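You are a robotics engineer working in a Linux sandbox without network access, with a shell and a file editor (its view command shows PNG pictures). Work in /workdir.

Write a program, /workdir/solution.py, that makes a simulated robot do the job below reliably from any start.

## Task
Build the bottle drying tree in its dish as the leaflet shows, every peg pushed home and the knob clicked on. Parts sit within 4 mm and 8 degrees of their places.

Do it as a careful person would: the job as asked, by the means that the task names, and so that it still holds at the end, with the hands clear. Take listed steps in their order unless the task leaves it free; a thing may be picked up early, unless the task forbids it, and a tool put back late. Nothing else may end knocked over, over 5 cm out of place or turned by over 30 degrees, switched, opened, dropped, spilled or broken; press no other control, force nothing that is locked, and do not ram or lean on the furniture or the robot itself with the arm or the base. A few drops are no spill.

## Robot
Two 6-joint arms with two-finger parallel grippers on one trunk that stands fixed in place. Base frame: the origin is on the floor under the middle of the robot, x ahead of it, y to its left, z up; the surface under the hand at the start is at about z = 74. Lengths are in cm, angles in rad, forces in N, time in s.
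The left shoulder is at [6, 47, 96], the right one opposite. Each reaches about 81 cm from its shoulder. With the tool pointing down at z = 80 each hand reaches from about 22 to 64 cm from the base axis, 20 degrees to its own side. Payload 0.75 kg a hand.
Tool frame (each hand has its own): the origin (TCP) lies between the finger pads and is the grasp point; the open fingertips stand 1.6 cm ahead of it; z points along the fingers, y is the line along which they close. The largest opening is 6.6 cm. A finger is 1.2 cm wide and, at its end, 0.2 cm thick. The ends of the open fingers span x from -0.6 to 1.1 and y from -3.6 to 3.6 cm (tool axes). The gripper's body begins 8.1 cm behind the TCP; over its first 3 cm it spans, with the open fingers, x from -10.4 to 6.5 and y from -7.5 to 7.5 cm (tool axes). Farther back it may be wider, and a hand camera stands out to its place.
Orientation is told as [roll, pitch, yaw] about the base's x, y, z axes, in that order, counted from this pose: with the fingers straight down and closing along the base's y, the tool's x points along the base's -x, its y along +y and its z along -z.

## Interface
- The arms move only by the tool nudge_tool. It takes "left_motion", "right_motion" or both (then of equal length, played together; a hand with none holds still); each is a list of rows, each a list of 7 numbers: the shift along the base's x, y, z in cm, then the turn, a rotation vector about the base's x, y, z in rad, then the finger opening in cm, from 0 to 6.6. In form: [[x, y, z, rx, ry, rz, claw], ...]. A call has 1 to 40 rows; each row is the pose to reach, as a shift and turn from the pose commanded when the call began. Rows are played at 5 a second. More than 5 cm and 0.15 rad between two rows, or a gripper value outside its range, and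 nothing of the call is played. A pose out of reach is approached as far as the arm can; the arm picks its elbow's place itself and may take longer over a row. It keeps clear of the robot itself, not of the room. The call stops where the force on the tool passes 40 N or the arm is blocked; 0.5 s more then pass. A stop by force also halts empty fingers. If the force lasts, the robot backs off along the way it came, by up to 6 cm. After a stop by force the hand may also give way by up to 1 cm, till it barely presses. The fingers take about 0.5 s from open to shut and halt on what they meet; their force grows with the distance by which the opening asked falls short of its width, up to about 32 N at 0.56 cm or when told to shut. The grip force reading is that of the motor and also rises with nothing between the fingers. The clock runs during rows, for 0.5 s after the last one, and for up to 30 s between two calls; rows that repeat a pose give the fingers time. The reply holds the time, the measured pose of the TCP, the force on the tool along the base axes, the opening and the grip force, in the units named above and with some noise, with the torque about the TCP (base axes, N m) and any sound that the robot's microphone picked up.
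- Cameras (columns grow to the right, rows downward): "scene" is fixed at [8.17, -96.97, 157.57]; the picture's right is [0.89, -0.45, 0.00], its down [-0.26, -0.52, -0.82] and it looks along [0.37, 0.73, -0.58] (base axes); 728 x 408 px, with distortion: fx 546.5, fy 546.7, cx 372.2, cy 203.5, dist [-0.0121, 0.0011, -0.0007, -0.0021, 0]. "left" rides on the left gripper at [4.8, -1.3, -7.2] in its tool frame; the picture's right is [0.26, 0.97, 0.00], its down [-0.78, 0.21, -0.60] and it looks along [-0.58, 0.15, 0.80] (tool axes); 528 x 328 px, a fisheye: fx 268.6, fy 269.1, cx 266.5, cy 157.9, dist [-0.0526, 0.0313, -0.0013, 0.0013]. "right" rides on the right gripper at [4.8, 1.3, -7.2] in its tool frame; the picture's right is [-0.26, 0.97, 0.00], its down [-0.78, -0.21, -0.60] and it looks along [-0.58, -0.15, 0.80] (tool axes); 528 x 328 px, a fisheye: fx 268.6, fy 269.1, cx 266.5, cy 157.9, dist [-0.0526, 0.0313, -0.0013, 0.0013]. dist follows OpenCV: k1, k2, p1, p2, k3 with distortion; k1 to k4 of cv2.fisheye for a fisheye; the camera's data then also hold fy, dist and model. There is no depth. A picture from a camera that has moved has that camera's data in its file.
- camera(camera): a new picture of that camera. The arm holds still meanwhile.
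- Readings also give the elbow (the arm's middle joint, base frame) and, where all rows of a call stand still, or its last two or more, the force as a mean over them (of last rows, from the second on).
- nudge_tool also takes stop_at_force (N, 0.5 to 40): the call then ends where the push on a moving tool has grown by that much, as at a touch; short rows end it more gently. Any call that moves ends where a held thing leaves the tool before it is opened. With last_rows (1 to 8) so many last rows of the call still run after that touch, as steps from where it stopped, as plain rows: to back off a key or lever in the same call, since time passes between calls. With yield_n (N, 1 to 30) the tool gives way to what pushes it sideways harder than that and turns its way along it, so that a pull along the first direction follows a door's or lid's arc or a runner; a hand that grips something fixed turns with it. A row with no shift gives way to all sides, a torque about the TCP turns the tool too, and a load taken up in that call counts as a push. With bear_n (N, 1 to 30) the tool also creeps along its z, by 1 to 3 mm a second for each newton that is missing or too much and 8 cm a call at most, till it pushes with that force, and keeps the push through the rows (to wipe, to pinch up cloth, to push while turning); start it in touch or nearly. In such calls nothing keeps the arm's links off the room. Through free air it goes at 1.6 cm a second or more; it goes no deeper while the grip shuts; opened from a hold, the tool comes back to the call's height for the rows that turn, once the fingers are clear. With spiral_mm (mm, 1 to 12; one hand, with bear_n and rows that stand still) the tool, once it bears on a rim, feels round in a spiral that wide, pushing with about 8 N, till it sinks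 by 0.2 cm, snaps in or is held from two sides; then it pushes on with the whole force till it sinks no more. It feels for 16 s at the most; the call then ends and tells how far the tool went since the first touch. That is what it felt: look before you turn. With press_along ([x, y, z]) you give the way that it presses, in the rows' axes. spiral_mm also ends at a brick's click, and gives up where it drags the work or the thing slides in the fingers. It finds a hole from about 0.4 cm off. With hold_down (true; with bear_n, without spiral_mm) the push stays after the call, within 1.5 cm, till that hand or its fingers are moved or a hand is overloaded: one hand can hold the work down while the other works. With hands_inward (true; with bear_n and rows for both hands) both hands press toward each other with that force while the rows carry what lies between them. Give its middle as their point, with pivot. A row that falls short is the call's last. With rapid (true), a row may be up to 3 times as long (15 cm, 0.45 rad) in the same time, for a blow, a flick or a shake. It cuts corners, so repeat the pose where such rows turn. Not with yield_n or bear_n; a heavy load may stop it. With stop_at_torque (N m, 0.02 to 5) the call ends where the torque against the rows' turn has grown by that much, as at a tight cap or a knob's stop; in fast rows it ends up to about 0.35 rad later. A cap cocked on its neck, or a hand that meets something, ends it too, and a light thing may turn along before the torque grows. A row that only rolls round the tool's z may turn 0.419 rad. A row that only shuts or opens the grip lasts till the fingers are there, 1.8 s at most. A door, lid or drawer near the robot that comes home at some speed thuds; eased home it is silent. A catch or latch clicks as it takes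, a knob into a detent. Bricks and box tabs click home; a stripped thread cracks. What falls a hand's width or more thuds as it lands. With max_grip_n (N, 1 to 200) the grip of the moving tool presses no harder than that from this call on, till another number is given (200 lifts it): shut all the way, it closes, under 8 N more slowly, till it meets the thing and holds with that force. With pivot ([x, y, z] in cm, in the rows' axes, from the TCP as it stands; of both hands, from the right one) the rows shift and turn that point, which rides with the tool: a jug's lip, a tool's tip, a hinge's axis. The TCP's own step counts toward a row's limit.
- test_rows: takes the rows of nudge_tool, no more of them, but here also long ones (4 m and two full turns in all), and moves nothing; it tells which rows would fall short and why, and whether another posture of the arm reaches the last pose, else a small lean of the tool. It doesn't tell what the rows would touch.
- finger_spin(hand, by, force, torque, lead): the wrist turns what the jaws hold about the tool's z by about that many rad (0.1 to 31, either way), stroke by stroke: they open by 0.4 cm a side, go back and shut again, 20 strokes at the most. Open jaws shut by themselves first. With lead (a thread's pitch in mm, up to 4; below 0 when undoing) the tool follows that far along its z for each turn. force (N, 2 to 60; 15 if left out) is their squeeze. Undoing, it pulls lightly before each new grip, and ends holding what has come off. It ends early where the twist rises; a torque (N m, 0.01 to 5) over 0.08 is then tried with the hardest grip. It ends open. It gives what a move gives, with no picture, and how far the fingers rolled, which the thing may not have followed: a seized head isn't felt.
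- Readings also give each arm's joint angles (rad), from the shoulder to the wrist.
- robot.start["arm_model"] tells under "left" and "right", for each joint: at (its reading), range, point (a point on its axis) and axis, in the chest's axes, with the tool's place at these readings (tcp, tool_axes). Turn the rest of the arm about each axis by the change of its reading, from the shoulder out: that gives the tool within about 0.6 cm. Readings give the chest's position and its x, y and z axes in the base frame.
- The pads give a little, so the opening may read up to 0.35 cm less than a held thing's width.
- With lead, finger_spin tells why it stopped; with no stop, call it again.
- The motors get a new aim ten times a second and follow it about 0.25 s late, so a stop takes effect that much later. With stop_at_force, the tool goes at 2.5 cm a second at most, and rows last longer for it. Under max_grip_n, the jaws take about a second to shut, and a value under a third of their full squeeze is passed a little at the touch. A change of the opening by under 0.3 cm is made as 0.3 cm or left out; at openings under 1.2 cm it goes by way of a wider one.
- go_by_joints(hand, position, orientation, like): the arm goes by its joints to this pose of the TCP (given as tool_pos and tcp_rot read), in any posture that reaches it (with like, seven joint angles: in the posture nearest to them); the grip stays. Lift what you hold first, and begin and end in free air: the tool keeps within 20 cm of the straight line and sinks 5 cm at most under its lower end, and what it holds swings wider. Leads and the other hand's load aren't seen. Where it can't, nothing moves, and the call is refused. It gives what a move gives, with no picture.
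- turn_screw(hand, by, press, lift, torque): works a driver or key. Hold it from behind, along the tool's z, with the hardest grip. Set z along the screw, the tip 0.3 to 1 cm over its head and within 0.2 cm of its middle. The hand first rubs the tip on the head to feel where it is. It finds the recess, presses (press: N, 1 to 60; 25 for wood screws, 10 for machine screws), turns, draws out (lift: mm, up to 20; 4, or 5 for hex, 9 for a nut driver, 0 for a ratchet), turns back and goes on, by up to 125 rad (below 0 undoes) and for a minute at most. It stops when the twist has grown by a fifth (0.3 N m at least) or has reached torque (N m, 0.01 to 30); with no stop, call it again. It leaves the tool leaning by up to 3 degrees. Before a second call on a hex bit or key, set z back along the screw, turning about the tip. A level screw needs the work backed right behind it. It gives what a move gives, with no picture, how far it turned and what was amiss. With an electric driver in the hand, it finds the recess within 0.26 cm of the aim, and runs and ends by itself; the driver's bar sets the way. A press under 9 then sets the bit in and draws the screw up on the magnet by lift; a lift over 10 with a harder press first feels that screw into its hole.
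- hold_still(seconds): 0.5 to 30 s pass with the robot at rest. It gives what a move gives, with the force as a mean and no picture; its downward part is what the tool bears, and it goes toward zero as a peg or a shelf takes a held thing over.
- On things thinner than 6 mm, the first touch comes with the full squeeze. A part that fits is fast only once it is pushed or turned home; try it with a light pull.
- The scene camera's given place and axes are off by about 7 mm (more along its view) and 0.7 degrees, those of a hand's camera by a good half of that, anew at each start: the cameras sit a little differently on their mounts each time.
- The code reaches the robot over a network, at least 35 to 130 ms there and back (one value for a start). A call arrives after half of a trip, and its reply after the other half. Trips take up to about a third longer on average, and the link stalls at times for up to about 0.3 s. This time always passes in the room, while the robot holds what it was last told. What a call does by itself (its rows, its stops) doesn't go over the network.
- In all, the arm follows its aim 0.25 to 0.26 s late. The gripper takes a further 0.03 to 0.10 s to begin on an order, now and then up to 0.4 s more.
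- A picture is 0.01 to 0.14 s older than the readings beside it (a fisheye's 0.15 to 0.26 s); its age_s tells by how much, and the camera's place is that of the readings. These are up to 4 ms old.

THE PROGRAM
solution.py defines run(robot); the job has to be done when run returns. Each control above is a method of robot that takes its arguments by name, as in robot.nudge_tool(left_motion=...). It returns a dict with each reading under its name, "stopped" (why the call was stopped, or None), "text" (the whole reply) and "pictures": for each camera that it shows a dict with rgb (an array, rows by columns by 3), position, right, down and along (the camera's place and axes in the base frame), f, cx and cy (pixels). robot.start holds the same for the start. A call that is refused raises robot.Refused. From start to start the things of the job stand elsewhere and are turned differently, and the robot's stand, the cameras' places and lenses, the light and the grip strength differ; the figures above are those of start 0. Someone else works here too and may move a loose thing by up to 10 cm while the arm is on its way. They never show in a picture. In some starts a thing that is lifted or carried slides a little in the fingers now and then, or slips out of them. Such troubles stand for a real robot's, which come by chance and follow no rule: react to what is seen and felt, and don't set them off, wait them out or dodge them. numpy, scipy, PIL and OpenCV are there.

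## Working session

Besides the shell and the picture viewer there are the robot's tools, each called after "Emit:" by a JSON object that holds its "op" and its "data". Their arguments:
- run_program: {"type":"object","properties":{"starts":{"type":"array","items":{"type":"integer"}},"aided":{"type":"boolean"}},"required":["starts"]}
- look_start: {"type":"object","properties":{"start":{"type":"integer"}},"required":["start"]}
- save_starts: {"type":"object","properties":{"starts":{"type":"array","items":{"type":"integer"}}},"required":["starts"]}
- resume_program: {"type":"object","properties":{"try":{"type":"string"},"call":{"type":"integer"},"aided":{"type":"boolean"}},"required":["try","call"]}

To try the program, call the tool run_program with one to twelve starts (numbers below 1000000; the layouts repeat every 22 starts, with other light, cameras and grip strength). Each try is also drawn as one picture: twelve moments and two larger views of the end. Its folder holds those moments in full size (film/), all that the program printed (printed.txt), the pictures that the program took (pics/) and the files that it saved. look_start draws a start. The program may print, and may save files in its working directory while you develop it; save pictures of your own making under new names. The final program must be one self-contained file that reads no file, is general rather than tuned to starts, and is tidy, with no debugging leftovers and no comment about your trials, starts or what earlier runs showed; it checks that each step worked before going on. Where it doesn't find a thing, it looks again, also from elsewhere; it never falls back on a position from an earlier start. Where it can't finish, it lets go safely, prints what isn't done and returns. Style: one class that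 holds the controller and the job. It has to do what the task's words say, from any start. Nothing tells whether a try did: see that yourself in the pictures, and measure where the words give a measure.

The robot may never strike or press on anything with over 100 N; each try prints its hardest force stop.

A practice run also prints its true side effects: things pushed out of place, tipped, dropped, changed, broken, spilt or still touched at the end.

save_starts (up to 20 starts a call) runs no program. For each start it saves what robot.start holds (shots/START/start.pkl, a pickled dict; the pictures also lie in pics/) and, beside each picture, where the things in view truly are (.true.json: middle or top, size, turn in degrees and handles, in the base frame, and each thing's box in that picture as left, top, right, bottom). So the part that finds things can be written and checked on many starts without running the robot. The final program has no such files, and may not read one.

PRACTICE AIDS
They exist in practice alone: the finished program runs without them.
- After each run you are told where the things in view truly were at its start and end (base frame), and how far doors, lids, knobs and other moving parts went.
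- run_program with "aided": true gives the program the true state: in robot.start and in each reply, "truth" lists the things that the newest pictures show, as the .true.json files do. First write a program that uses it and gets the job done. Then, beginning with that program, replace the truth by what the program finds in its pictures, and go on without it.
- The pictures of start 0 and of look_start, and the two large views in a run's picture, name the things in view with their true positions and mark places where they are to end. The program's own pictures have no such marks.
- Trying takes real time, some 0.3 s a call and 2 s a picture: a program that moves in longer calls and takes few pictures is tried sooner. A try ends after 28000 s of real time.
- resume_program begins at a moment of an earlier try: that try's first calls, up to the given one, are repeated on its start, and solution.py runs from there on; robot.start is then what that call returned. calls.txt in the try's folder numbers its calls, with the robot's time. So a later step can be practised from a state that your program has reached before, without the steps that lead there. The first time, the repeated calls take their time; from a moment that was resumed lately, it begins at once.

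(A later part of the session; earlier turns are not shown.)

```bash
cd /workdir; cat src/25_survey.py src/30_hands.py
```

```text
    # ---------------------------------------------------------------- finding the parts

    def watch(self, arm):
        """Takes a picture and updates all that it shows; the view's "found" lists the parts that it confirms."""
        view = self.look(arm)
        if not arm.knows_fingers and view.width > 5:
            arm.knows_fingers = self.find_fingers(view)
        view.found = [arm.load.part] if arm.load and self.track_load(view) else []
        eye = self.camera(view)[:3, 3]
        near = [(np.linalg.norm(part.frame[:3, 3] - eye), part) for part in self.those(None, "glimpsed", "loose", "built")]
        for distance, part in sorted(near, key=lambda entry: entry[0] / BOUNDS[entry[1].kind][1]):
            if part.kind == "holder" or distance > 30 + 2 * FOOTPRINT[part.kind] and part.state != "glimpsed":
                continue
            if self.track(view, part):
                view.found.append(part)
                if part.state == "glimpsed" and np.linalg.norm(eye - part.seen_from) > 4:
                    self.confirm(part)
            elif part.misses >= 2 and part.state != "built":
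                part.state = "missing"
        self.discover(view)
        return view

    def confirm(self, part):
        """Takes a part as found; the leaflet stands behind all parts."""
        part.state, part.sought = "loose", False
        self.leaflet_foot = max(self.leaflet_foot, part.frame[0, 3] + (8.5 if part.rack else FOOTPRINT[part.kind]))

    def vacant(self, kind, place, margin, skip=None):
        return all(np.linalg.norm(part.frame[:2, 3] - place[:2]) > FOOTPRINT[kind] + FOOTPRINT[part.kind] + margin
                   for part in self.those(None, "glimpsed", "loose")
                   if part is not skip and (kind, part.kind) != ("peg", "holder"))

    def discover(self, view):
        """Looks for missing parts in a picture."""
        for kind in ("dish", "peg", "hub", "cup", "knob") if view.arm.calibrated else ("dish",):
            for place in self.spot(view, kind)[:10] if self.those(kind, "missing") else ():
                missing = self.those(kind, "missing")
                if missing and self.vacant(kind, place, -1.0):
                    self.try_place(view, min(missing, key=lambda part: np.linalg.norm(part.frame[:3, 3] - place)), place)

    def try_place(self, view, part, place):
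        """Takes a missing part as glimpsed if its edges show near a place."""
        before = part.frame
        part.frame = pose(about_z(heading(before)), place)
        part.keyed = part.kind == "hub" or part is self.dish and bool(self.built)
        self.forget(part)
        fit = self.fit_part(view, part, 1.2 + FOOTPRINT[part.kind] / 4)
        if fit and fit.count >= 30 and fit.share > 0.62 and fit.surprise < 20:
            place = (self.camera(view) @ nudged(inverse(self.camera(view)) @ part.frame, fit.twist))[:3, 3]
            if self.vacant(part.kind, place, -0.5):
                self.absorb(fit.slope, fit, fit.noise * 16)
                self.loosen(part, 0.1, 1.0)
                part.state, part.misses, part.seen_from = "glimpsed", 0, self.camera(view)[:3, 3]
                return
        part.frame = before
        self.loosen(part, 0, 0)

    def inspect(self, arm, target, swing=0.0, lean=0.3, distance=14.0):
        """Goes and looks at a place. None if the arm cannot get to a vantage."""
        tool = self.vantage(arm, np.asarray(target, float), swing * arm.sign, lean, distance)
        if tool is None:
            return None
        if not arm.load:
            arm.opening = OPEN
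        try:
            self.travel(arm, tool)
        except Trouble:
            return None
        return self.watch(arm)

    def expect(self, arm, parts):
        """Looks from where the arm is and makes sure that one of these parts is in its place."""
        root = self.dish if parts[0] in self.built else parts[0]
        for _ in range(2):
            if any(part in parts for part in self.watch(arm).found):
                return
            self.loosen(root, 0.8, 0.3)
        root.state = "missing"
        raise Trouble(f"the {parts[0].kind} is not where it was")

    def calibrate(self, arm):
        """Learns an arm's errors by looking at the dish from several sides."""
        self.travel(self.other(arm), self.parking(self.other(arm)))
        sightings = 0
        for k, (swing, lean, distance) in enumerate(CIRCUIT * 3):
            target = DISH_GUESSES[k % len(DISH_GUESSES)] if self.dish.state == "missing" else self.dish.frame[:2, 3]
            view = self.inspect(arm, [*target, BOARD + 2], swing, lean, distance)
            sightings += bool(view and self.dish in view.found)
            arm.calibrated = sightings >= 2
            if sightings >= 3 and arm.knows_fingers:
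                return
        raise Trouble("the dish is not to be seen")

    def nearest_arm(self, place):
        return min(self.arms.values(), key=lambda arm: np.linalg.norm(place[:2] - arm.shoulder[:2]) + 15 * bool(arm.load))

    def search(self):
        """Looks over the board, first where missing parts were last, until every part is found."""
        spots = [np.array([x, y, BOARD + 3]) for x, y in BOARD_SPOTS]
        for part in self.unfound():
            part.sought = True
        for k in range(3 * len(spots)):
            glimpsed = self.those(None, "glimpsed")
            last = [part.frame[:3, 3] for part in self.unfound() if part.seen_from is not None]
            if glimpsed:
                target = glimpsed[0].frame[:3, 3] + 3 * UP
                glimpsed[0].misses += 1
            elif self.unfound() and spots:
                target = spots.pop(cdist(spots, last).min(1).argmin() if last else 0)
            else:
                return
            self.inspect(self.nearest_arm(target), target, (0, 0.5, -0.4)[k % 3], 0.3, 14 if glimpsed else 19)
            if glimpsed and glimpsed[0].state == "glimpsed" and glimpsed[0].misses >= 2:
                glimpsed[0].state = "missing"

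    def wake(self):
        """Learns what the first pictures tell of the hands, and takes over the arms."""
        for arm in self.arms.values():
            view = self.new_view(arm, self.robot.start["pictures"][arm.name], self.width(arm))
            arm.knows_fingers = self.find_fingers(view)
            self.take_aim(arm)

    def key_dish(self):
        """Finds which way the dish's post faces; two views have to agree."""
        dish, earlier = self.dish, []
        for swing in (0.0, 0.6, -0.5, 0.3, -0.9, 0.9):
            view = self.inspect(self.nearest_arm(dish.frame[:3, 3]), dish.frame[:3, 3] + 3 * UP, swing, 0.1, 8)
            if not view or dish not in view.found:
                continue
            spin = self.key_spin(view, inverse(self.camera(view)) @ dish.frame, self.outliner(view, dish, SHAPES["dish"][1:]))
            if spin is None:
                continue
            if any(abs(wrapped(spin - other, QUARTER)) < 0.1 for other in earlier):
                dish.frame, dish.keyed = spun(dish.frame, spin), True
                self.loosen(dish, 0, 0.06)
                self.track(view, dish)
                return
            earlier.append(spin)
        raise Trouble("the dish's post is not to be made out")

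    def showings(self, arm):
        """Pairs of poses, best first, in which one hand shows the cup's underside to the other's camera."""
        other, obstacles, found = self.other(arm), self.obstacles(), []
        for place, yaw, lean in product(SHOW_PLACES, (1.0, 1.4), (1.2, 1.5)):
            rotation = hand_turn(yaw * arm.sign, lean)
            tool = pose(rotation, place - rotation @ self.in_hand(arm)[:3, 3])
            cost = self.effort(arm, [tool], 0, obstacles, 4.5)
            if cost == np.inf:
                continue
            shown = np.vstack([obstacles, self.arm_balls(arm, self.joints_for(arm, tool), 1, True)])
            for its_yaw, its_lean in product((1.2, 1.6), (0.9, 1.2, 1.5)):
                rotation = hand_turn(its_yaw * other.sign, its_lean)
                eye = pose(rotation, place - rotation @ [-4, 0, 5])
                slant = np.arccos((eye @ other.mount)[:3, 2] @ (tool @ self.in_hand(arm))[:3, 2])
                found.append((cost + self.effort(other, [eye], OPEN, shown, 1.5) + 4 * slant ** 2, tool, eye))
        return [entry[1:] for entry in sorted(found, key=lambda entry: entry[0]) if entry[0] < np.inf]

    def key_cup(self, arm):
        """Finds which way the square hole under the held cup faces; two views have to agree."""
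        other, cup, earlier = self.other(arm), arm.load.part, []
        other.opening = OPEN
        for tool, eye in self.showings(arm)[:5]:
            self.travel(arm, tool)
            self.watch(arm)
            self.travel(other, eye)
            view = self.look(other)
            frame, outline = inverse(self.camera(view)) @ self.place_of(cup), self.outliner(view, cup)
            spread = np.diag(np.repeat([0.03, 0.6], 3) ** 2)
            guess, _ = self.sweep(view, outline, frame, spread, np.zeros((1, 6)))
            fit = self.align(view, outline, frame, spread, (5, 3.5, 2.5, 2, 2), guess)
            spin = self.key_spin(view, nudged(frame, fit.twist), hole_edges) if fit and fit.share > 0.4 else None
            if spin is None:
                continue
            agreeing = [angle for angle in earlier if abs(wrapped(spin - angle, QUARTER)) < 0.15]
            if agreeing:
                spin -= wrapped(spin - agreeing[0], QUARTER) / 2
                arm.load.frame, arm.load.taken = spun(arm.load.frame, spin), spun(arm.load.taken, spin)
                cup.keyed = True
                self.travel(other, self.parking(other))
                return
            earlier.append(spin)
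        raise Trouble("the hole under the cup is not to be made out")

    # ---------------------------------------------------------------- handling
    # A task is a record of an arm, a part and the hold on it, and of the part's parent and its seat on that.

    def lose(self, arm):
        """Notes that the held part is gone; unless it sits on the tree, it is somewhere under the hand."""
        part, arm.load = arm.load.part, None
        part.state = "built" if part in self.built else "missing"
        if part.state == "missing":
            part.frame, part.sought = pose(place=[*self.tool(arm)[:2, 3], BOARD]), False

    def withdraw(self):
        """Brings the hands back into free air, the way they came."""
        arms = [arm for arm in self.arms.values() if arm.way_out is not None]
        for arm in arms:
            if not arm.load and arm.opening == 0:
                self.grip([arm], KIT["peg"].opening)
        goals = [(arm, arm.way_out) for arm in arms]
        for arm in arms:
            arm.way_out = None
        if goals:
            self.slide(goals)

    def take(self, tasks):
        """Grips each task's part, going by what the hand's camera sees on the way."""
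        kit, arms = KIT[tasks[0].part.kind], [task.arm for task in tasks]

        def grasps(back):
            return [(task.arm, raised(task.part.frame @ task.hold, -back)) for task in tasks]

        for k, task in enumerate(tasks):
            task.arm.opening = kit.opening
            self.travel(*grasps(kit.retreat)[k])
            task.arm.way_out = self.tool(task.arm)
            self.expect(task.arm, [task.part])
        astray = [(arm, goal) for arm, goal in grasps(kit.retreat)
                  if sideways(goal[:3, 3] - self.tool(arm)[:3, 3], goal[:3, 2]) > 0.5]
        self.settle(astray, tries=1)
        for arm, goal in grasps(kit.retreat):
            arm.way_out = goal
        self.slide(grasps(2.4))
        self.settle(grasps(2.2), tries=1)
        for task in tasks:
            self.expect(task.arm, [task.part])
        self.settle(grasps(1.8), tries=2)
        self.shake([(arm, goal, NO_PUSH) for arm, goal in grasps(0)], swings=6)
        self.grip(arms, 0)
        for task in tasks:
            if abs(self.width(task.arm) - kit.width) < 0.35:
                self.note_load(task)
            else:
                self.grip([task.arm], kit.opening)
        if not all(arm.load for arm in arms):
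            raise Trouble(f"the fingers did not get the {tasks[0].part.kind}")

    def note_load(self, task):
        """Notes where a gripped part lies in the hand; the pads have centred it between them."""
        arm, part, meant = task.arm, task.part, inverse(task.hold)
        miss = twist_between(meant, inverse(self.tool(arm)) @ part.frame)
        frame = inverse(self.true_mount(arm)) @ nudged(meant, miss * [0, 1, 0, 1, 0, 1])
        if part.state == "loose":
            arm.way_out = shifted(self.tool(arm), 3 * UP)
        if part.rack:
            holder = self.those("holder", "missing")[0]
            self.attach(holder, part, np.eye(4), np.zeros(6))
            holder.state = "loose"
        arm.load = Record(part=part, frame=frame, taken=frame)
        part.state, part.rack = "held", False

    def let_go(self, arms, state):
        for arm in arms:
            arm.way_out = raised(self.tool(arm), -KIT[arm.load.part.kind].retreat)
            opening, arm.load.part.state, arm.load = KIT[arm.load.part.kind].opening, state, None
        self.grip(arms, opening)
        self.withdraw()

    def put_down(self, arm, frame):
        """Stands the held part on the board, or a peg in the holder there."""
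        part = arm.load.part

        def goal(height):
            return raised(frame, height) @ inverse(self.in_hand(arm))

        self.travel(arm, goal(5))
        self.watch(arm)
        if not self.vacant(part.kind, frame[:3, 3], 0):
            raise Trouble("the place is taken")
        arm.way_out = goal(5)
        self.slide([(arm, goal(2.5))])
        self.settle([(arm, goal(2.2))])
        for height in (1.2, 0.5, -0.1):
            self.shake([(arm, goal(height), NO_PUSH)])
        if self.place_of(part)[2, 3] > BOARD + 0.7:
            raise Trouble(f"the {part.kind} does not go down")
        for holder in self.those("holder", "loose"):
            if np.linalg.norm(holder.frame[:3, 3] - frame[:3, 3]) < 1:
                holder.state, part.rack = "missing", True
        part.frame, part.keyed = frame, part.kind == "hub"
        self.forget(part, 0.3, 0.05)
        self.let_go([arm], "loose")

    def off_seat(self, task):
        """Where a task's part is, in the axes of its seat."""
        return (inverse(task.parent.frame @ task.seat) @ self.place_of(task.part))[:3, 3]

    def over_seat(self, task, height):
        """The tool's pose that has the held part at a height over its seat, as far aside as the task is feeling."""
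        return task.parent.frame @ task.seat @ pose(place=[*task.aside, height]) @ inverse(self.in_hand(task.arm))

    def sight(self, task):
        self.expect(task.arm, [task.parent] if task.part.kind == "peg" else self.built[::-1] + [self.dish])

    def line_up(self, tasks):
        """Holds parts just over their seats, looking at both until that changes little."""
        way = KIT[tasks[0].part.kind].way

        def goals(gap):
            return [(task.arm, self.over_seat(task, way + gap)) for task in tasks]

        for task in tasks:
            if task.arm.way_out is None:
                self.travel(task.arm, self.over_seat(task, way + 4))
                task.arm.way_out = self.over_seat(task, way + 4)
                self.sight(task)
        self.slide(goals(1.1))
        for _ in range(3):
            before = goals(0.8)
            self.settle(before, tries=1)
            for task in tasks:
                self.sight(task)
            if all(np.linalg.norm(old[:3, 3] - new[:3, 3]) < 0.3 for (_, old), (_, new) in zip(before, goals(0.8))):
                break
        self.settle(goals(0.7))

    def is_in(self, task):
        x, y, height = self.off_seat(task)
        return height < KIT[task.part.kind].way - 0.3 and np.hypot(x, y) < 0.8

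    def press(self, tasks, trial):
        """Pushes parts onto their seats ever harder; from the trial force on they have to be in. True if all are home."""
        kit, self.heard = KIT[tasks[0].part.kind], ""
        pushes = list(kit.pushes)
        for _ in range(30):
            before = np.array([self.off_seat(task)[2] for task in tasks])
            self.shake([(task.arm, self.over_seat(task, max(height - 0.45, -0.7)),
                         -pushes[0] * (task.parent.frame @ task.seat)[:3, 2]) for task, height in zip(tasks, before)])
            places = np.array([self.off_seat(task) for task in tasks])
            if np.hypot(places[:, 0], places[:, 1]).max() > 0.9 or pushes[0] >= trial and not all(map(self.is_in, tasks)):
                return False
            if (before - places[:, 2]).max() < 0.25:
                pushes.pop(0)
            if places[:, 2].max() < kit.enough or "click" in self.heard or not pushes:
                self.loosen(self.dish, 0.1, 0.02)
                for task in tasks:
                    self.watch(task.arm)
                home = max(self.off_seat(task)[2] for task in tasks) < HOME
                if home or not pushes:
                    return home
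        return False

    def assemble(self, tasks):
        """Puts parts on their seats at the same time; one that sits there already is gripped and pushed again."""
        way, arms = KIT[tasks[0].part.kind].way, [task.arm for task in tasks]
        outside = [task for task in tasks if task.part.state == "held"]
        sitting = [task for task in tasks if task not in outside]
        for task in tasks:
            task.part.parent, task.part.seat = task.parent, task.seat
        self.loosen(self.dish, 0.1, 0.02)
        try:
            for attempt, aside in enumerate(FEELERS):
                for task in outside:
                    task.aside = aside
                if outside:
                    self.line_up(outside)
                if sitting and not attempt:
                    self.take(sitting)
                if outside:
                    self.shake([(task.arm, self.over_seat(task, way - 0.2), NO_PUSH) for task in outside])
                home = self.press(tasks, 12 + 2 * attempt)
                self.relax(arms)
                outside = [task for task in tasks if not self.is_in(task)]
                if home or not outside:
                    return
                self.slide([(task.arm, shifted(self.tool(task.arm), (task.parent.frame @ task.seat)[:3, 2]))
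                            for task in outside], 0.5)
                self.loosen(self.dish, 0.1, 0.02)
            raise Trouble(f"a {tasks[0].part.kind} does not go onto its seat")
        finally:
            self.leave([task for task in tasks if task.arm.load and self.is_in(task)])

    def leave(self, tasks):
        """Lets go of parts on their seats and checks how they sit."""
        if not tasks:
            return
        self.relax([task.arm for task in tasks])
        for task in tasks:
            task.part.proud = max(self.off_seat(task)[2], 0)
            self.built += [task.part] * (task.part not in self.built)
        self.loosen(self.dish, 0.2, 0.03)
        self.let_go([task.arm for task in tasks], "built")
        for task in tasks:
            self.check_seat(task.arm, task.part)

    def check_seat(self, arm, part):
        """Measures by how much a built part stands proud of its seat; it is missing if it doesn't show there."""
        for swing in (None, 0.0, 0.7, -0.7):
            self.attach(part, part.parent, raised(part.seat, part.proud), np.add(PLAY[part.kind], [0.02, 0.02, 0, 0, 0, 0.4]))
            view = self.watch(arm) if swing is None else self.inspect(arm, part.frame[:3, 3] + 2 * UP, swing, 0.6, 10)
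            if view and part in view.found:
                proud = (inverse(part.parent.frame @ part.seat) @ part.frame)[2, 3]
                part.proud = proud * (proud > HOME)
                return
            self.loosen(self.dish, 0.5, 0.1)
        self.built.remove(part)
        part.state, part.sought = "missing", False
        raise Trouble(f"the {part.kind} did not stay on its seat")

    def move_tree(self, task, motions):
        """Takes the tree through motions along the board, gripping the top post and lifting its hub a hair."""
        arm, hub = task.arm, task.part
        self.take([task])
        start, before = shifted(self.tool(arm), 0.15 * UP), self.place_of(hub)
        try:
            self.through({arm.name: self.leading(arm, [motion @ start for motion in motions])})
            self.shake([(arm, motions[-1] @ start, NO_PUSH)])
        finally:
            after = self.place_of(hub)
            angle = heading(after @ inverse(before))
            self.turned += angle
            self.dish.frame = shifted(spun(self.dish.frame, angle), (after - before)[:3, 3] * [1, 1, 0])
            self.loosen(self.dish, 0.5, 0.1)
            if arm.load:
                self.let_go([arm], "built")
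        self.expect(arm, [hub])

    def turn_tree(self, hub, angle):
        """Turns the tree as far towards an angle as one stroke goes; dying swings centre each hub in its play."""
        tiers, step = len(self.those("hub", "built")), KEY_PLAY * np.sign(angle)
        steps = round(angle / step)
        motions = [swing_about(self.dish.frame, k * step) for k in range(steps + tiers + 1)]
        task, count = self.plan_stroke(hub, motions, 3)
        stops = [0] + ([count - 1] if count < len(motions) else [steps + (tiers - k) * (-1) ** k for k in range(tiers + 1)])
        path = np.concatenate([np.r_[np.linspace(a, b, abs(b - a) + 1), b] for a, b in zip(stops, stops[1:])])
        self.move_tree(task, [swing_about(self.dish.frame, k * step) for k in path])

    def draw_near(self, hub):
        """Slides the dish a little towards the robot if the arms would have to stretch too far."""
        shift, self.drawn = self.plan_shift(), True
        if shift.any():
            motions = [pose(place=shift * share) for share in np.linspace(0, 1, 12)]
            self.move_tree(self.plan_stroke(hub, motions, len(motions))[0], motions)
```

```bash
cd /workdir; cat src/35_plans.py src/40_job.py src/dev.py src/zz_run.py; cat build.sh; cat x.py; cat ov.py
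```

```text
    # ---------------------------------------------------------------- planning

    def holds(self, arm, parts):
        """For each lean the handiest way to grip one of these parts, as a task without a seat."""
        if arm.load:
            return [Record(arm=arm, part=part, hold=inverse(self.in_hand(arm)), cost=0.0)
                    for part in parts if part is arm.load.part]
        best = {}
        for part in parts:
            kit, obstacles = KIT[part.kind], self.obstacles([part])
            count = {"loose": 4 if part.kind == "hub" else 16, "built": 1}.get(part.state, 0)
            for lean, k in product(kit.leans, range(count)):
                hold = pose(about_z(2 * np.pi * k / count)) @ hold_on(part.kind, lean)
                tool, cost = part.frame @ hold, 0.6 * lean
                if part.state == "loose":
                    cost += self.effort(arm, [tool, raised(tool, -kit.retreat), shifted(tool, 3 * UP), shifted(tool, 9 * UP)],
                                        kit.opening, obstacles)
                if cost < (best[lean].cost if lean in best else np.inf):
                    best[lean] = Record(arm=arm, part=part, hold=hold, cost=cost)
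        return list(best.values())

    def placings(self, holds, parent, seat, motion=STILL):
        """The tasks, best first, that bring a part in one of these holds to a seat on the tree after a motion of it."""
        tasks = []
        for task in holds:
            part, kit = task.part, KIT[task.part.kind]
            obstacles = self.obstacles([part] + [parent] * (part.kind == "knob"), motion)
            count = 4 if part.keyed else 16
            angles, costs = 2 * np.pi * np.arange(count) / count, np.zeros(count)
            if part.kind == "peg":
                angles, costs = np.pi + PEG_SPINS - np.arctan2(-task.hold[0, 1], task.hold[1, 1]), 0.3 * abs(PEG_SPINS)
            targets = [motion @ parent.frame @ spun(seat, angle) for angle in angles]
            costs += [self.effort(task.arm, [target @ task.hold, raised(target @ task.hold, -kit.retreat),
                                             raised(target, kit.way + 4) @ task.hold], kit.opening, obstacles)
                      for target in targets]
            if part.kind == "cup" and not part.keyed:
                costs += min(costs.reshape(4, 4).min(0).max(), 6)
            tasks += [Record(**{**vars(task), "cost": task.cost + cost}, parent=parent, seat=spun(seat, angle),
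                             tool=target @ task.hold, aside=(0, 0))
                      for angle, target, cost in zip(angles, targets, costs) if cost < np.inf]
        return sorted(tasks, key=lambda task: task.cost)

    def plan_part(self, part, parent):
        """The best task that puts a part on the top of the tree, or None."""
        height = {"dish": DISH_SEAT, "hub": HUB_SEAT, "cup": CUP_SEAT}[parent.kind]
        seat = pose(about_z(QUARTER / 2 * (parent.kind == "hub")), height * UP)
        holds = [task for arm in self.arms.values() for task in self.holds(arm, [part])]
        return next(iter(self.placings(holds, parent, seat)), None)

    def plan_pair(self, hub):
        """The tasks for the next two opposite pegs of a hub, and by how much the tree has to turn for them."""
        pegs = {round(np.arctan2(peg.seat[1, 3], peg.seat[0, 3]) / QUARTER) % 4: peg
                for peg in self.built if peg.parent is hub and peg.kind == "peg"}
        undone = [k for k in range(4) if not all(j in pegs and not pegs[j].proud for j in (k, (k + 2) % 4))]
        begun = [k for k in undone if k in pegs or (k + 2) % 4 in pegs]
        spare = {arm.name: self.holds(arm, self.those("peg", "loose", "held")) for arm in self.arms.values()}
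        choices = []
        for k in begun or undone:
            facing = heading(hub.frame) + k * QUARTER
            choices += [(0.0, 0.0, k)] * bool(np.sin(facing) > 0.6)
            choices += [(1 + 0.2 * abs(spin) + 0.3 * abs(self.turned + spin), spin, k)
                        for spin in wrapped(PAIR_HEADINGS - facing) if 0.1 < abs(spin) < 2.2]
        best = (np.inf, None, 0.0)
        for cost, spin, k in sorted(choices):
            if cost >= best[0]:
                break
            sides = [self.placings(self.holds(arm, [pegs[j]]) if j in pegs else spare[arm.name], hub,
                                   raised(socket_frame(j), -SOCKET_DEPTH), swing_about(self.dish.frame, spin))[:8]
                     for arm, j in zip(self.arms.values(), (k, (k + 2) % 4))]
            for task in sides[0] + sides[1]:
                task.balls = self.arm_balls(task.arm, self.joints_for(task.arm, task.tool), KIT["peg"].opening)
            for pair in product(*sides):
                gap = gap_between(pair[0].balls, pair[1].balls)
                total = cost + pair[0].cost + pair[1].cost + max(3 - gap, 0)
                if gap > 1.2 and total < best[0] and pair[0].part is not pair[1].part:
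                    best = (total, list(pair), spin)
        return best[1:]

    def plan_stroke(self, hub, motions, least):
        """The task with which an arm grips the top post to take the tree through these motions, and how many of
        them it manages; it has to manage the least."""
        kit, best = KIT["hub"], (np.inf, None, 0)
        obstacles = [self.obstacles([hub], motion) for motion in motions]
        for arm, lean, k in product(self.arms.values(), kit.leans + (0.9,), range(4)):
            hold, worst = pose(about_z(k * QUARTER), 0.4 * UP) @ hold_on("hub", lean), 0.0
            for count, motion in () if arm.load else enumerate(motions, 1):
                tool = motion @ hub.frame @ hold
                worst = max(worst, self.effort(arm, [tool, raised(tool, -kit.retreat)], kit.opening, obstacles[count - 1]))
                if worst == np.inf:
                    break
                cost = worst + lean + 2.5 * (count < len(motions)) + 0.15 * (len(motions) - count)
                if count >= least and cost < best[0]:
                    best = (cost, Record(arm=arm, part=hub, hold=hold), count)
        if best[1] is None:
            raise Trouble("the tree cannot be moved")
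        return best[1:]

    def plan_shift(self):
        """A short free shift of the dish after which both arms reach well round the tree; zero if they do now."""
        middle = self.dish.frame[:3, 3]

        def stretch(shift):
            reaches = np.array([np.linalg.norm((middle + shift - arm.shoulder)[:2]) for arm in self.arms.values()])
            return max(reaches.min() - 60, 0) + max(reaches.max() - 68, 0) + 0.3 * np.linalg.norm(shift)

        shifts = [length * about_z(angle)[:, 0] for length in (2.5, 3.5, 4.3) for angle in np.arange(1.9, 4.5, 0.2)]
        free = [shift for shift in shifts
                if all(self.vacant("dish", middle + shift * share, 1.5, self.dish) for share in (0.5, 1))]
        return min([np.zeros(3)] + free, key=stretch)

    def plan_stand(self, task, suits):
        """A free place, nearest first, on which a part in this hold can be stood and which suits, or None."""
        arm, part, kit = task.arm, task.part, KIT[task.part.kind]
        obstacles, middle = self.obstacles([part]), self.dish.frame[:3, 3]
        if part.kind == "peg":
            places = [holder.frame[:3, 3] for holder in self.those("holder", "loose")]
        else:
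            places = [np.array([x, middle[1] + y, BOARD]) for y in range(-22, 23, 4)
                      for x in np.arange(max(self.leaflet_foot - 29, 24), self.leaflet_foot - 6, 4)]
        for place in sorted(places, key=lambda place: np.linalg.norm(place - self.parking(arm)[:3, 3] * [1.3, 0.3, 1])):
            if not self.vacant(part.kind, place, 2.5, part):
                continue
            frames = [pose(about_z(k * QUARTER / 4), place) for k in range(16)]
            costs = [self.effort(arm, [frame @ task.hold, raised(frame @ task.hold, -kit.retreat),
                                       raised(frame, 5) @ task.hold], kit.opening, obstacles) for frame in frames]
            if min(costs) < 3 and suits(frames[np.argmin(costs)]):
                return frames[np.argmin(costs)]
        return None

    # ---------------------------------------------------------------- the job

    def set_aside(self, arm):
        """Frees a hand."""
        frame = self.plan_stand(self.holds(arm, [arm.load.part])[0], lambda frame: True)
        if frame is None:
            raise Trouble(f"there is no place for the {arm.load.part.kind}")
        self.put_down(arm, frame)

    def relay(self, part, parent):
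        """Moves a part that cannot be brought to the tree in one hold to a place from which it can."""
        def suits(frame):
            before, part.frame = part.frame, frame
            task, part.frame = self.plan_part(part, parent), before
            return task is not None

        holds = [task for arm in self.arms.values() for task in self.holds(arm, [part])]
        for task in sorted(holds, key=lambda task: task.cost)[:4]:
            frame = self.plan_stand(task, suits)
            if frame is not None:
                self.take([task])
                self.withdraw()
                self.put_down(task.arm, frame)
                return True
        return False

    def need(self, kind):
        """Raises the trouble that there is no part of a kind to go on with, and has missing ones sought again."""
        missing = self.those(kind, "missing", "glimpsed")
        for part in missing:
            part.sought = False
        raise Trouble(f"a {kind} is not to be found" if missing else f"no {kind} can be brought to its seat")

    def add_part(self, parts, kind, parent):
        """One move towards having one of these parts on the top of the tree; the most awkward hub goes first."""
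        parts = [part for part in parts if part.state == "held"] or parts
        tasks = [task for task in (self.plan_part(part, parent) for part in parts) if task]
        if not tasks:
            laden = [arm for arm in self.arms.values() if arm.load]
            if laden:
                self.set_aside(laden[0])
            elif not any(self.relay(part, parent) for part in parts if part.state == "loose"):
                self.need(kind)
            return
        task = max(tasks, key=lambda task: task.cost)
        if task.part.state == "loose":
            self.take([task])
        elif kind == "cup" and not task.part.keyed:
            self.key_cup(task.arm)
        else:
            self.assemble([task])

    def add_pegs(self, hub):
        """One move towards the next two pegs. They go in together, so that their pushes do not tip the tree."""
        tasks, spin = self.plan_pair(hub)
        laden = [arm for arm in self.arms.values() if arm.load]
        if tasks is None and not laden:
            self.need("peg")
        elif tasks is None or spin and len(laden) == 2:
            self.set_aside(laden[0])
        elif spin:
            self.turn_tree(hub, spin)
        elif any(task.part.state == "loose" for task in tasks):
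            self.take([task for task in tasks if task.part.state == "loose"])
        else:
            self.assemble(tasks)

    def undone(self):
        """What the leaflet still asks for."""
        home = [part.kind for part in self.built if not part.proud]
        return {kind: KIT[kind].count - home.count(kind) for kind in ("hub", "peg", "cup", "knob")
                if home.count(kind) < KIT[kind].count}

    def step(self):
        """Does the next thing that the state of the job calls for."""
        self.withdraw()
        for arm in self.arms.values():
            if not arm.calibrated:
                self.calibrate(arm)
        if self.dish.state != "loose" or not all(part.sought for part in self.unfound()):
            self.search()
        stack = [self.dish] + [part for part in self.built if part.kind != "peg"]
        top = stack[-1]
        pegs = [part for part in self.built if part.kind == "peg" and part.parent is top and not part.proud]
        if self.dish.state != "loose":
            self.need("dish")
        elif not self.dish.keyed:
            self.key_dish()
        elif top.proud:
            self.add_part([top], top.kind, top.parent)
        elif top.kind == "hub" and not self.drawn:
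            self.draw_near(top)
        elif top.kind == "hub" and len(pegs) < 4:
            self.add_pegs(top)
        elif STACK[len(stack)] == "cup" and abs(self.turned) > 0.35:
            self.turn_tree(top, -self.turned)
        else:
            self.add_part(self.those(STACK[len(stack)], "loose", "held"), STACK[len(stack)], top)

    def attempt(self, action, *arguments):
        try:
            action(*arguments)
        except (Trouble, self.robot.Refused) as trouble:
            print("Setback:", trouble)

    def clear_hands(self):
        self.attempt(self.withdraw)
        for arm in self.arms.values():
            for _ in range(3):
                if arm.load:
                    self.attempt(self.set_aside, arm)
                    self.attempt(self.withdraw)
            self.attempt(self.travel, arm, self.parking(arm))

    def build(self):
        """Works until the tree is finished, or until many moves in a row have brought it no further."""
        least, idle = np.inf, 0
        while self.undone() and idle < 16:
            self.attempt(self.step)
            left = sum(self.undone().values())
            least, idle = min(least, left), (idle + 1) * (left >= least)
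        self.clear_hands()
        left = ", ".join(f"{count} x {kind}" for kind, count in self.undone().items())
        print(f"Not in place: {left}." if left else "The drying tree is built.")


import pickle,os,time,traceback
np.set_printoptions(precision=2,suppress=True,linewidth=200)
RESUME=None
MAXSTEPS=999
class Done(BaseException): pass
class Spy:
    def __init__(s,robot):
        s.r=robot; s.start=robot.start; s.Refused=robot.Refused; s.n=0; s.truth=robot.start.get('truth'); s.log=[]
    def __getattr__(s,k):
        f=getattr(s.r,k)
        def g(**kw):
            o=f(**kw); s.n+=1; s.truth=o.get('truth',s.truth)
            if k=='camera': s.log.append((s.n,k,kw,o))
            return o
        return g
def F(v,d=2): return '('+' '.join('%.*f'%(d,x) for x in v)+')'
def nm(p): return p.kind+str((p.slot-42)//6)
class Dev(TreeBuilder):
    def __init__(s,robot):
        s.robot=Spy(robot); s.steps=0; s.nstep=0
        os.makedirs('ov',exist_ok=True); os.makedirs('st',exist_ok=True); s.out=open('dev.txt','w'); s.det=open('det.txt','w'); s.t0=time.time()
        if RESUME:
            s.robot.n,d=pickle.load(open(RESUME,'rb')); super().__init__(s.robot); s.__dict__.update(d); s.nstep-=1
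        else: super().__init__(s.robot); s.wake()
    def say(s,*a):
        for f in (s.out,s.det): print('[%d]'%s.robot.n,*a,file=f,flush=True)
    def detail(s,*a): print('[%d]  '%s.robot.n,*a,file=s.det,flush=True)
    def note(s,reply):
        super().note(reply)
        if reply['stopped'] or reply.get('heard'): s.say('  !!',reply['stopped'],reply.get('heard'))
        if 'out of reach' in reply['text']: s.say('  !! reach',reply['text'][:300])
    def checkpoint(s,name):
        d={k:v for k,v in s.__dict__.items() if k not in('robot','out','det','lastfit','t0','steps')}
        pickle.dump((s.robot.n,d),open(f'st/{name}.pkl','wb'))
    def step(s):
        s.nstep+=1; s.checkpoint('%d'%s.robot.n); s.steps+=1
        if s.steps>MAXSTEPS: raise Done()
        s.detail('STEP t=%.0f real %.0f'%(s.reading['t'],time.time()-s.t0)); s.n0=s.robot.n
        super().step()
    def attempt(s,f,*a):
        try: f(*a)
        except (Trouble,s.robot.Refused) as e: s.say('TROUBLE',e,'/'.join(dict.fromkeys(x.name for x in traceback.extract_tb(e.__traceback__)[1:])))
    def new_view(s,arm,picture,width):
        v=super().new_view(arm,picture,width); v.n=s.robot.n; v.big=cv2.resize(picture['rgb'],None,fx=2,fy=2,interpolation=cv2.INTER_CUBIC); v.txt=[]; return v
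    def mark(s,v,places,c):
        for p in places: cv2.circle(v.big,(int(p[0]*2+1),int(p[1]*2+1)),1,c,-1)
    def save(s,v): cv2.imwrite('ov/%04d.jpg'%v.n,v.big[::-1,::-1,::-1])
    def align(s,*a,**k):
        s.lastfit=super().align(*a,**k); return s.lastfit
    def true_of(s,p):
        T=[t for t in s.robot.truth or [] if t['name'].split()[-1]==p.kind]
        if not T: return ''
        c=carry(s.place_of(p),UP*{'dish':2.1,'hub':3.5,'peg':4.1,'cup':2.4,'knob':1.8}[p.kind]); t=min(T,key=lambda t:np.linalg.norm(c-t['centre']))
        if np.linalg.norm(c-t['centre'])>4: return 'T?'
        return 'T'+F(c-t['centre'],1)+('y%.0f'%np.degrees(wrapped(heading(s.place_of(p))-np.radians(t['yaw']),QUARTER)) if p.keyed else '')+('t%d'%t['tilt'] if t['tilt'] and p.kind!='peg' else '')
    def track(s,v,p):
        old=p.frame; s.lastfit=None; ok=super().track(v,p); f=s.lastfit
        if f is not None and f.count>=30:
            s.mark(v,f.places,(0,255,0) if ok else (255,128,0))
            if not ok or p.kind!='peg' or f.surprise>12: v.txt.append('%s%s n%d sh%.2f su%.0f d%.2f %s'%('' if ok else 'X',nm(p),f.count,f.share,f.surprise,np.linalg.norm(p.frame[:3,3]-old[:3,3]),s.true_of(p) if ok else ''))
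        return ok
    def track_load(s,v):
        l=v.arm.load; old=l.frame; ok=super().track_load(v); f=s.lastfit; m=s.true_mount(v.arm); tw=twist_between(m@old,m@l.frame)
        if f is not None: s.mark(v,f.places,(0,255,255) if ok else (255,0,0)); v.txt.append('LOAD%s n%d sh%.2f su%.0f %s%s'%('' if ok else 'X',f.count,f.share,f.surprise,F(tw[:3]*57,0),F(tw[3:])))
        if not ok or np.linalg.norm(carry(m@l.frame@inverse(m@old),PAD)-PAD)>.3 or np.linalg.norm(tw[:3])>.07: s.say('  load',v.arm.name,nm(l.part),v.txt[-1:] )
        return ok
    def try_place(s,v,p,place):
        s.lastfit=None; super().try_place(v,p,place); f=s.lastfit; ok=p.state=='glimpsed'
        if f is not None: s.mark(v,f.places,(255,255,0) if ok else (255,0,255)); v.txt.append('%s%s%s n%d sh%.2f su%.0f'%('+' if ok else '-',nm(p),F(place[:2],0),f.count,f.share,f.surprise))
    def watch(s,a):
        before=[p.state for p in s.parts]; v=super().watch(a); s.save(v); s.detail('see',a.name[0],' | '.join(v.txt))
        for p,b in zip(s.parts,before):
            if p.state=='missing' and b!='missing': s.say('  gone',nm(p),b,F(p.frame[:2,3],0))
        return v
    def find_fingers(s,v):
        ok=super().find_fingers(v); s.detail('fingers',v.arm.name,ok,v.arm.errors[15:18]); return ok
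    def key_spin(s,v,frame,outline):
        r=super().key_spin(v,frame,outline); s.say('  key',v.arm.name,r and '%.0f'%np.degrees(r))
        if r is not None: f=spun(frame,r); s.mark(v,s.pixels(v,carry(f,outline(f)[0])),(255,0,255))
        s.save(v); return r
    def search(s):
        super().search(); s.say('search: unfound',[nm(p) for p in s.unfound()],' '.join(nm(p)+F(p.frame[:2,3],0) for p in s.those(None,'loose') if p.kind not in('peg','holder')))
    def take(s,T):
        s.detail('take',*['%s %s lean %.2f'%(t.arm.name,nm(t.part),np.arccos(min(1,-t.hold[2,2]))) for t in T]); super().take(T)
    def note_load(s,t):
        miss=twist_between(inverse(t.hold),inverse(s.tool(t.arm))@t.part.frame); c=carry(inverse(s.tool(t.arm))@t.part.frame@t.hold,PAD)-PAD
        (s.say if np.linalg.norm(c)>.3 else s.detail)('  got',t.arm.name[0],nm(t.part),'off',F(c),F(miss[:3]*57,0),'w',s.width(t.arm)); super().note_load(t)
    def shake(s,moves,*a,**k):
        super().shake(moves,*a,**k)
        if getattr(s,'pressing',None): s.pressing[1].append('%.0fN '%np.linalg.norm(moves[0][2])+''.join(F(s.off_seat(t)) for t in s.pressing[0]))
    def press(s,T,trial):
        s.pressing=(T,['from '+''.join(F(s.off_seat(t)) for t in T)]); r=None
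        try: r=super().press(T,trial); return r
        finally:
            L=s.pressing[1]; s.pressing=None; s.detail('press','\n      '.join(L)); s.say('  press',nm(T[0].part),r,L[0],'->',L[-1],'=',*['%.2f'%s.off_seat(t)[2] for t in T if t.arm.load])
    def assemble(s,T):
        s.say('assemble@%d'%s.n0,*['%s %s c%.1f'%(t.arm.name[0],nm(t.part),t.cost) for t in T],'t=%.0f'%s.reading['t']); super().assemble(T)
    def check_seat(s,a,p):
        super().check_seat(a,p); r=inverse(p.parent.frame@p.seat)@p.frame
        (s.say if p.proud or p.kind!='peg' else s.detail)('  seat',nm(p),F(r[:3,3]),F(turn_of(r[:3,:3])*57,0),s.true_of(p),'PROUD' if p.proud else '')
    def move_tree(s,t,M):
        n=s.n0; super().move_tree(t,M); s.say('move@%d'%n,t.arm.name[0],'lean %.1f'%np.arccos(min(1,-t.hold[2,2])),'by %.0f'%np.degrees(heading(M[-1])),'turned %.0f'%np.degrees(s.turned),F(s.dish.frame[:2,3],1),s.true_of(t.part),s.tree())
    def tree(s):
        T=sorted([t for t in s.robot.truth or [] if t['name'].split()[-1] in('hub','dish') and np.linalg.norm(np.subtract(t['centre'][:2],s.dish.frame[:2,3]))<4],key=lambda t:t['centre'][2])
        return 'true yaws '+' '.join('%d%s'%(t['yaw'],'/t%d'%t['tilt'] if t['tilt'] else '') for t in T) if T else ''
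    def put_down(s,a,f): s.say('put_down',nm(a.load.part),F(f[:2,3],0)); super().put_down(a,f)
    def lose(s,a): s.say('  LOST',nm(a.load.part),F(s.tool(a)[:3,3],0)); super().lose(a)
def job(s): s.build()
def run(robot):
    s=Dev(robot)
    try: job(s)
    except Done: pass
    except Exception: s.say(traceback.format_exc()); print(traceback.format_exc())
    s.say('END t=%.0f real %.0f'%(s.reading['t'],time.time()-s.t0),s.undone())
    pickle.dump(s.robot.log,open('log.pkl','wb'))


def run(robot):
    builder = TreeBuilder(robot)
    builder.wake()
    builder.build()
#!/bin/bash
cd /workdir; if [ -z "$1" ]; then cat src/[0-9]*.py src/zz_run.py > solution.py; else cat src/[0-9]*.py src/dev.py "$@" > solution.py; fi; python3 -m py_compile solution.py
MAXSTEPS=9
import sys,glob,cv2,vis,pickle
r=glob.glob(f'/workdir/runs/{sys.argv[1]}*')[0]; ims=[]; L=None
for n in sys.argv[3:]:
    im=cv2.imread(f'{r}/ov/{int(n):04d}.jpg')
    if im is None:
        L=L or pickle.load(open(r+'/log.pkl','rb')); o=[o for m,c,k,o in L if m==int(n)][0]; im=cv2.resize(list(o['pictures'].values())[0]['rgb'][::-1,::-1,::-1],None,fx=2,fy=2)
    if sys.argv[2]=='c': im=im[220:,300:760]
    im=im.copy(); cv2.putText(im,n,(8,28),0,1,(0,255,255),2); ims.append(im[...,::-1])
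vis.mont(ims,4 if sys.argv[2]=='c' else min(len(ims),2 if len(ims)<5 else 3),'v/a.png',1 if sys.argv[2]=='c' else (.8 if len(ims)<5 else .55))
```

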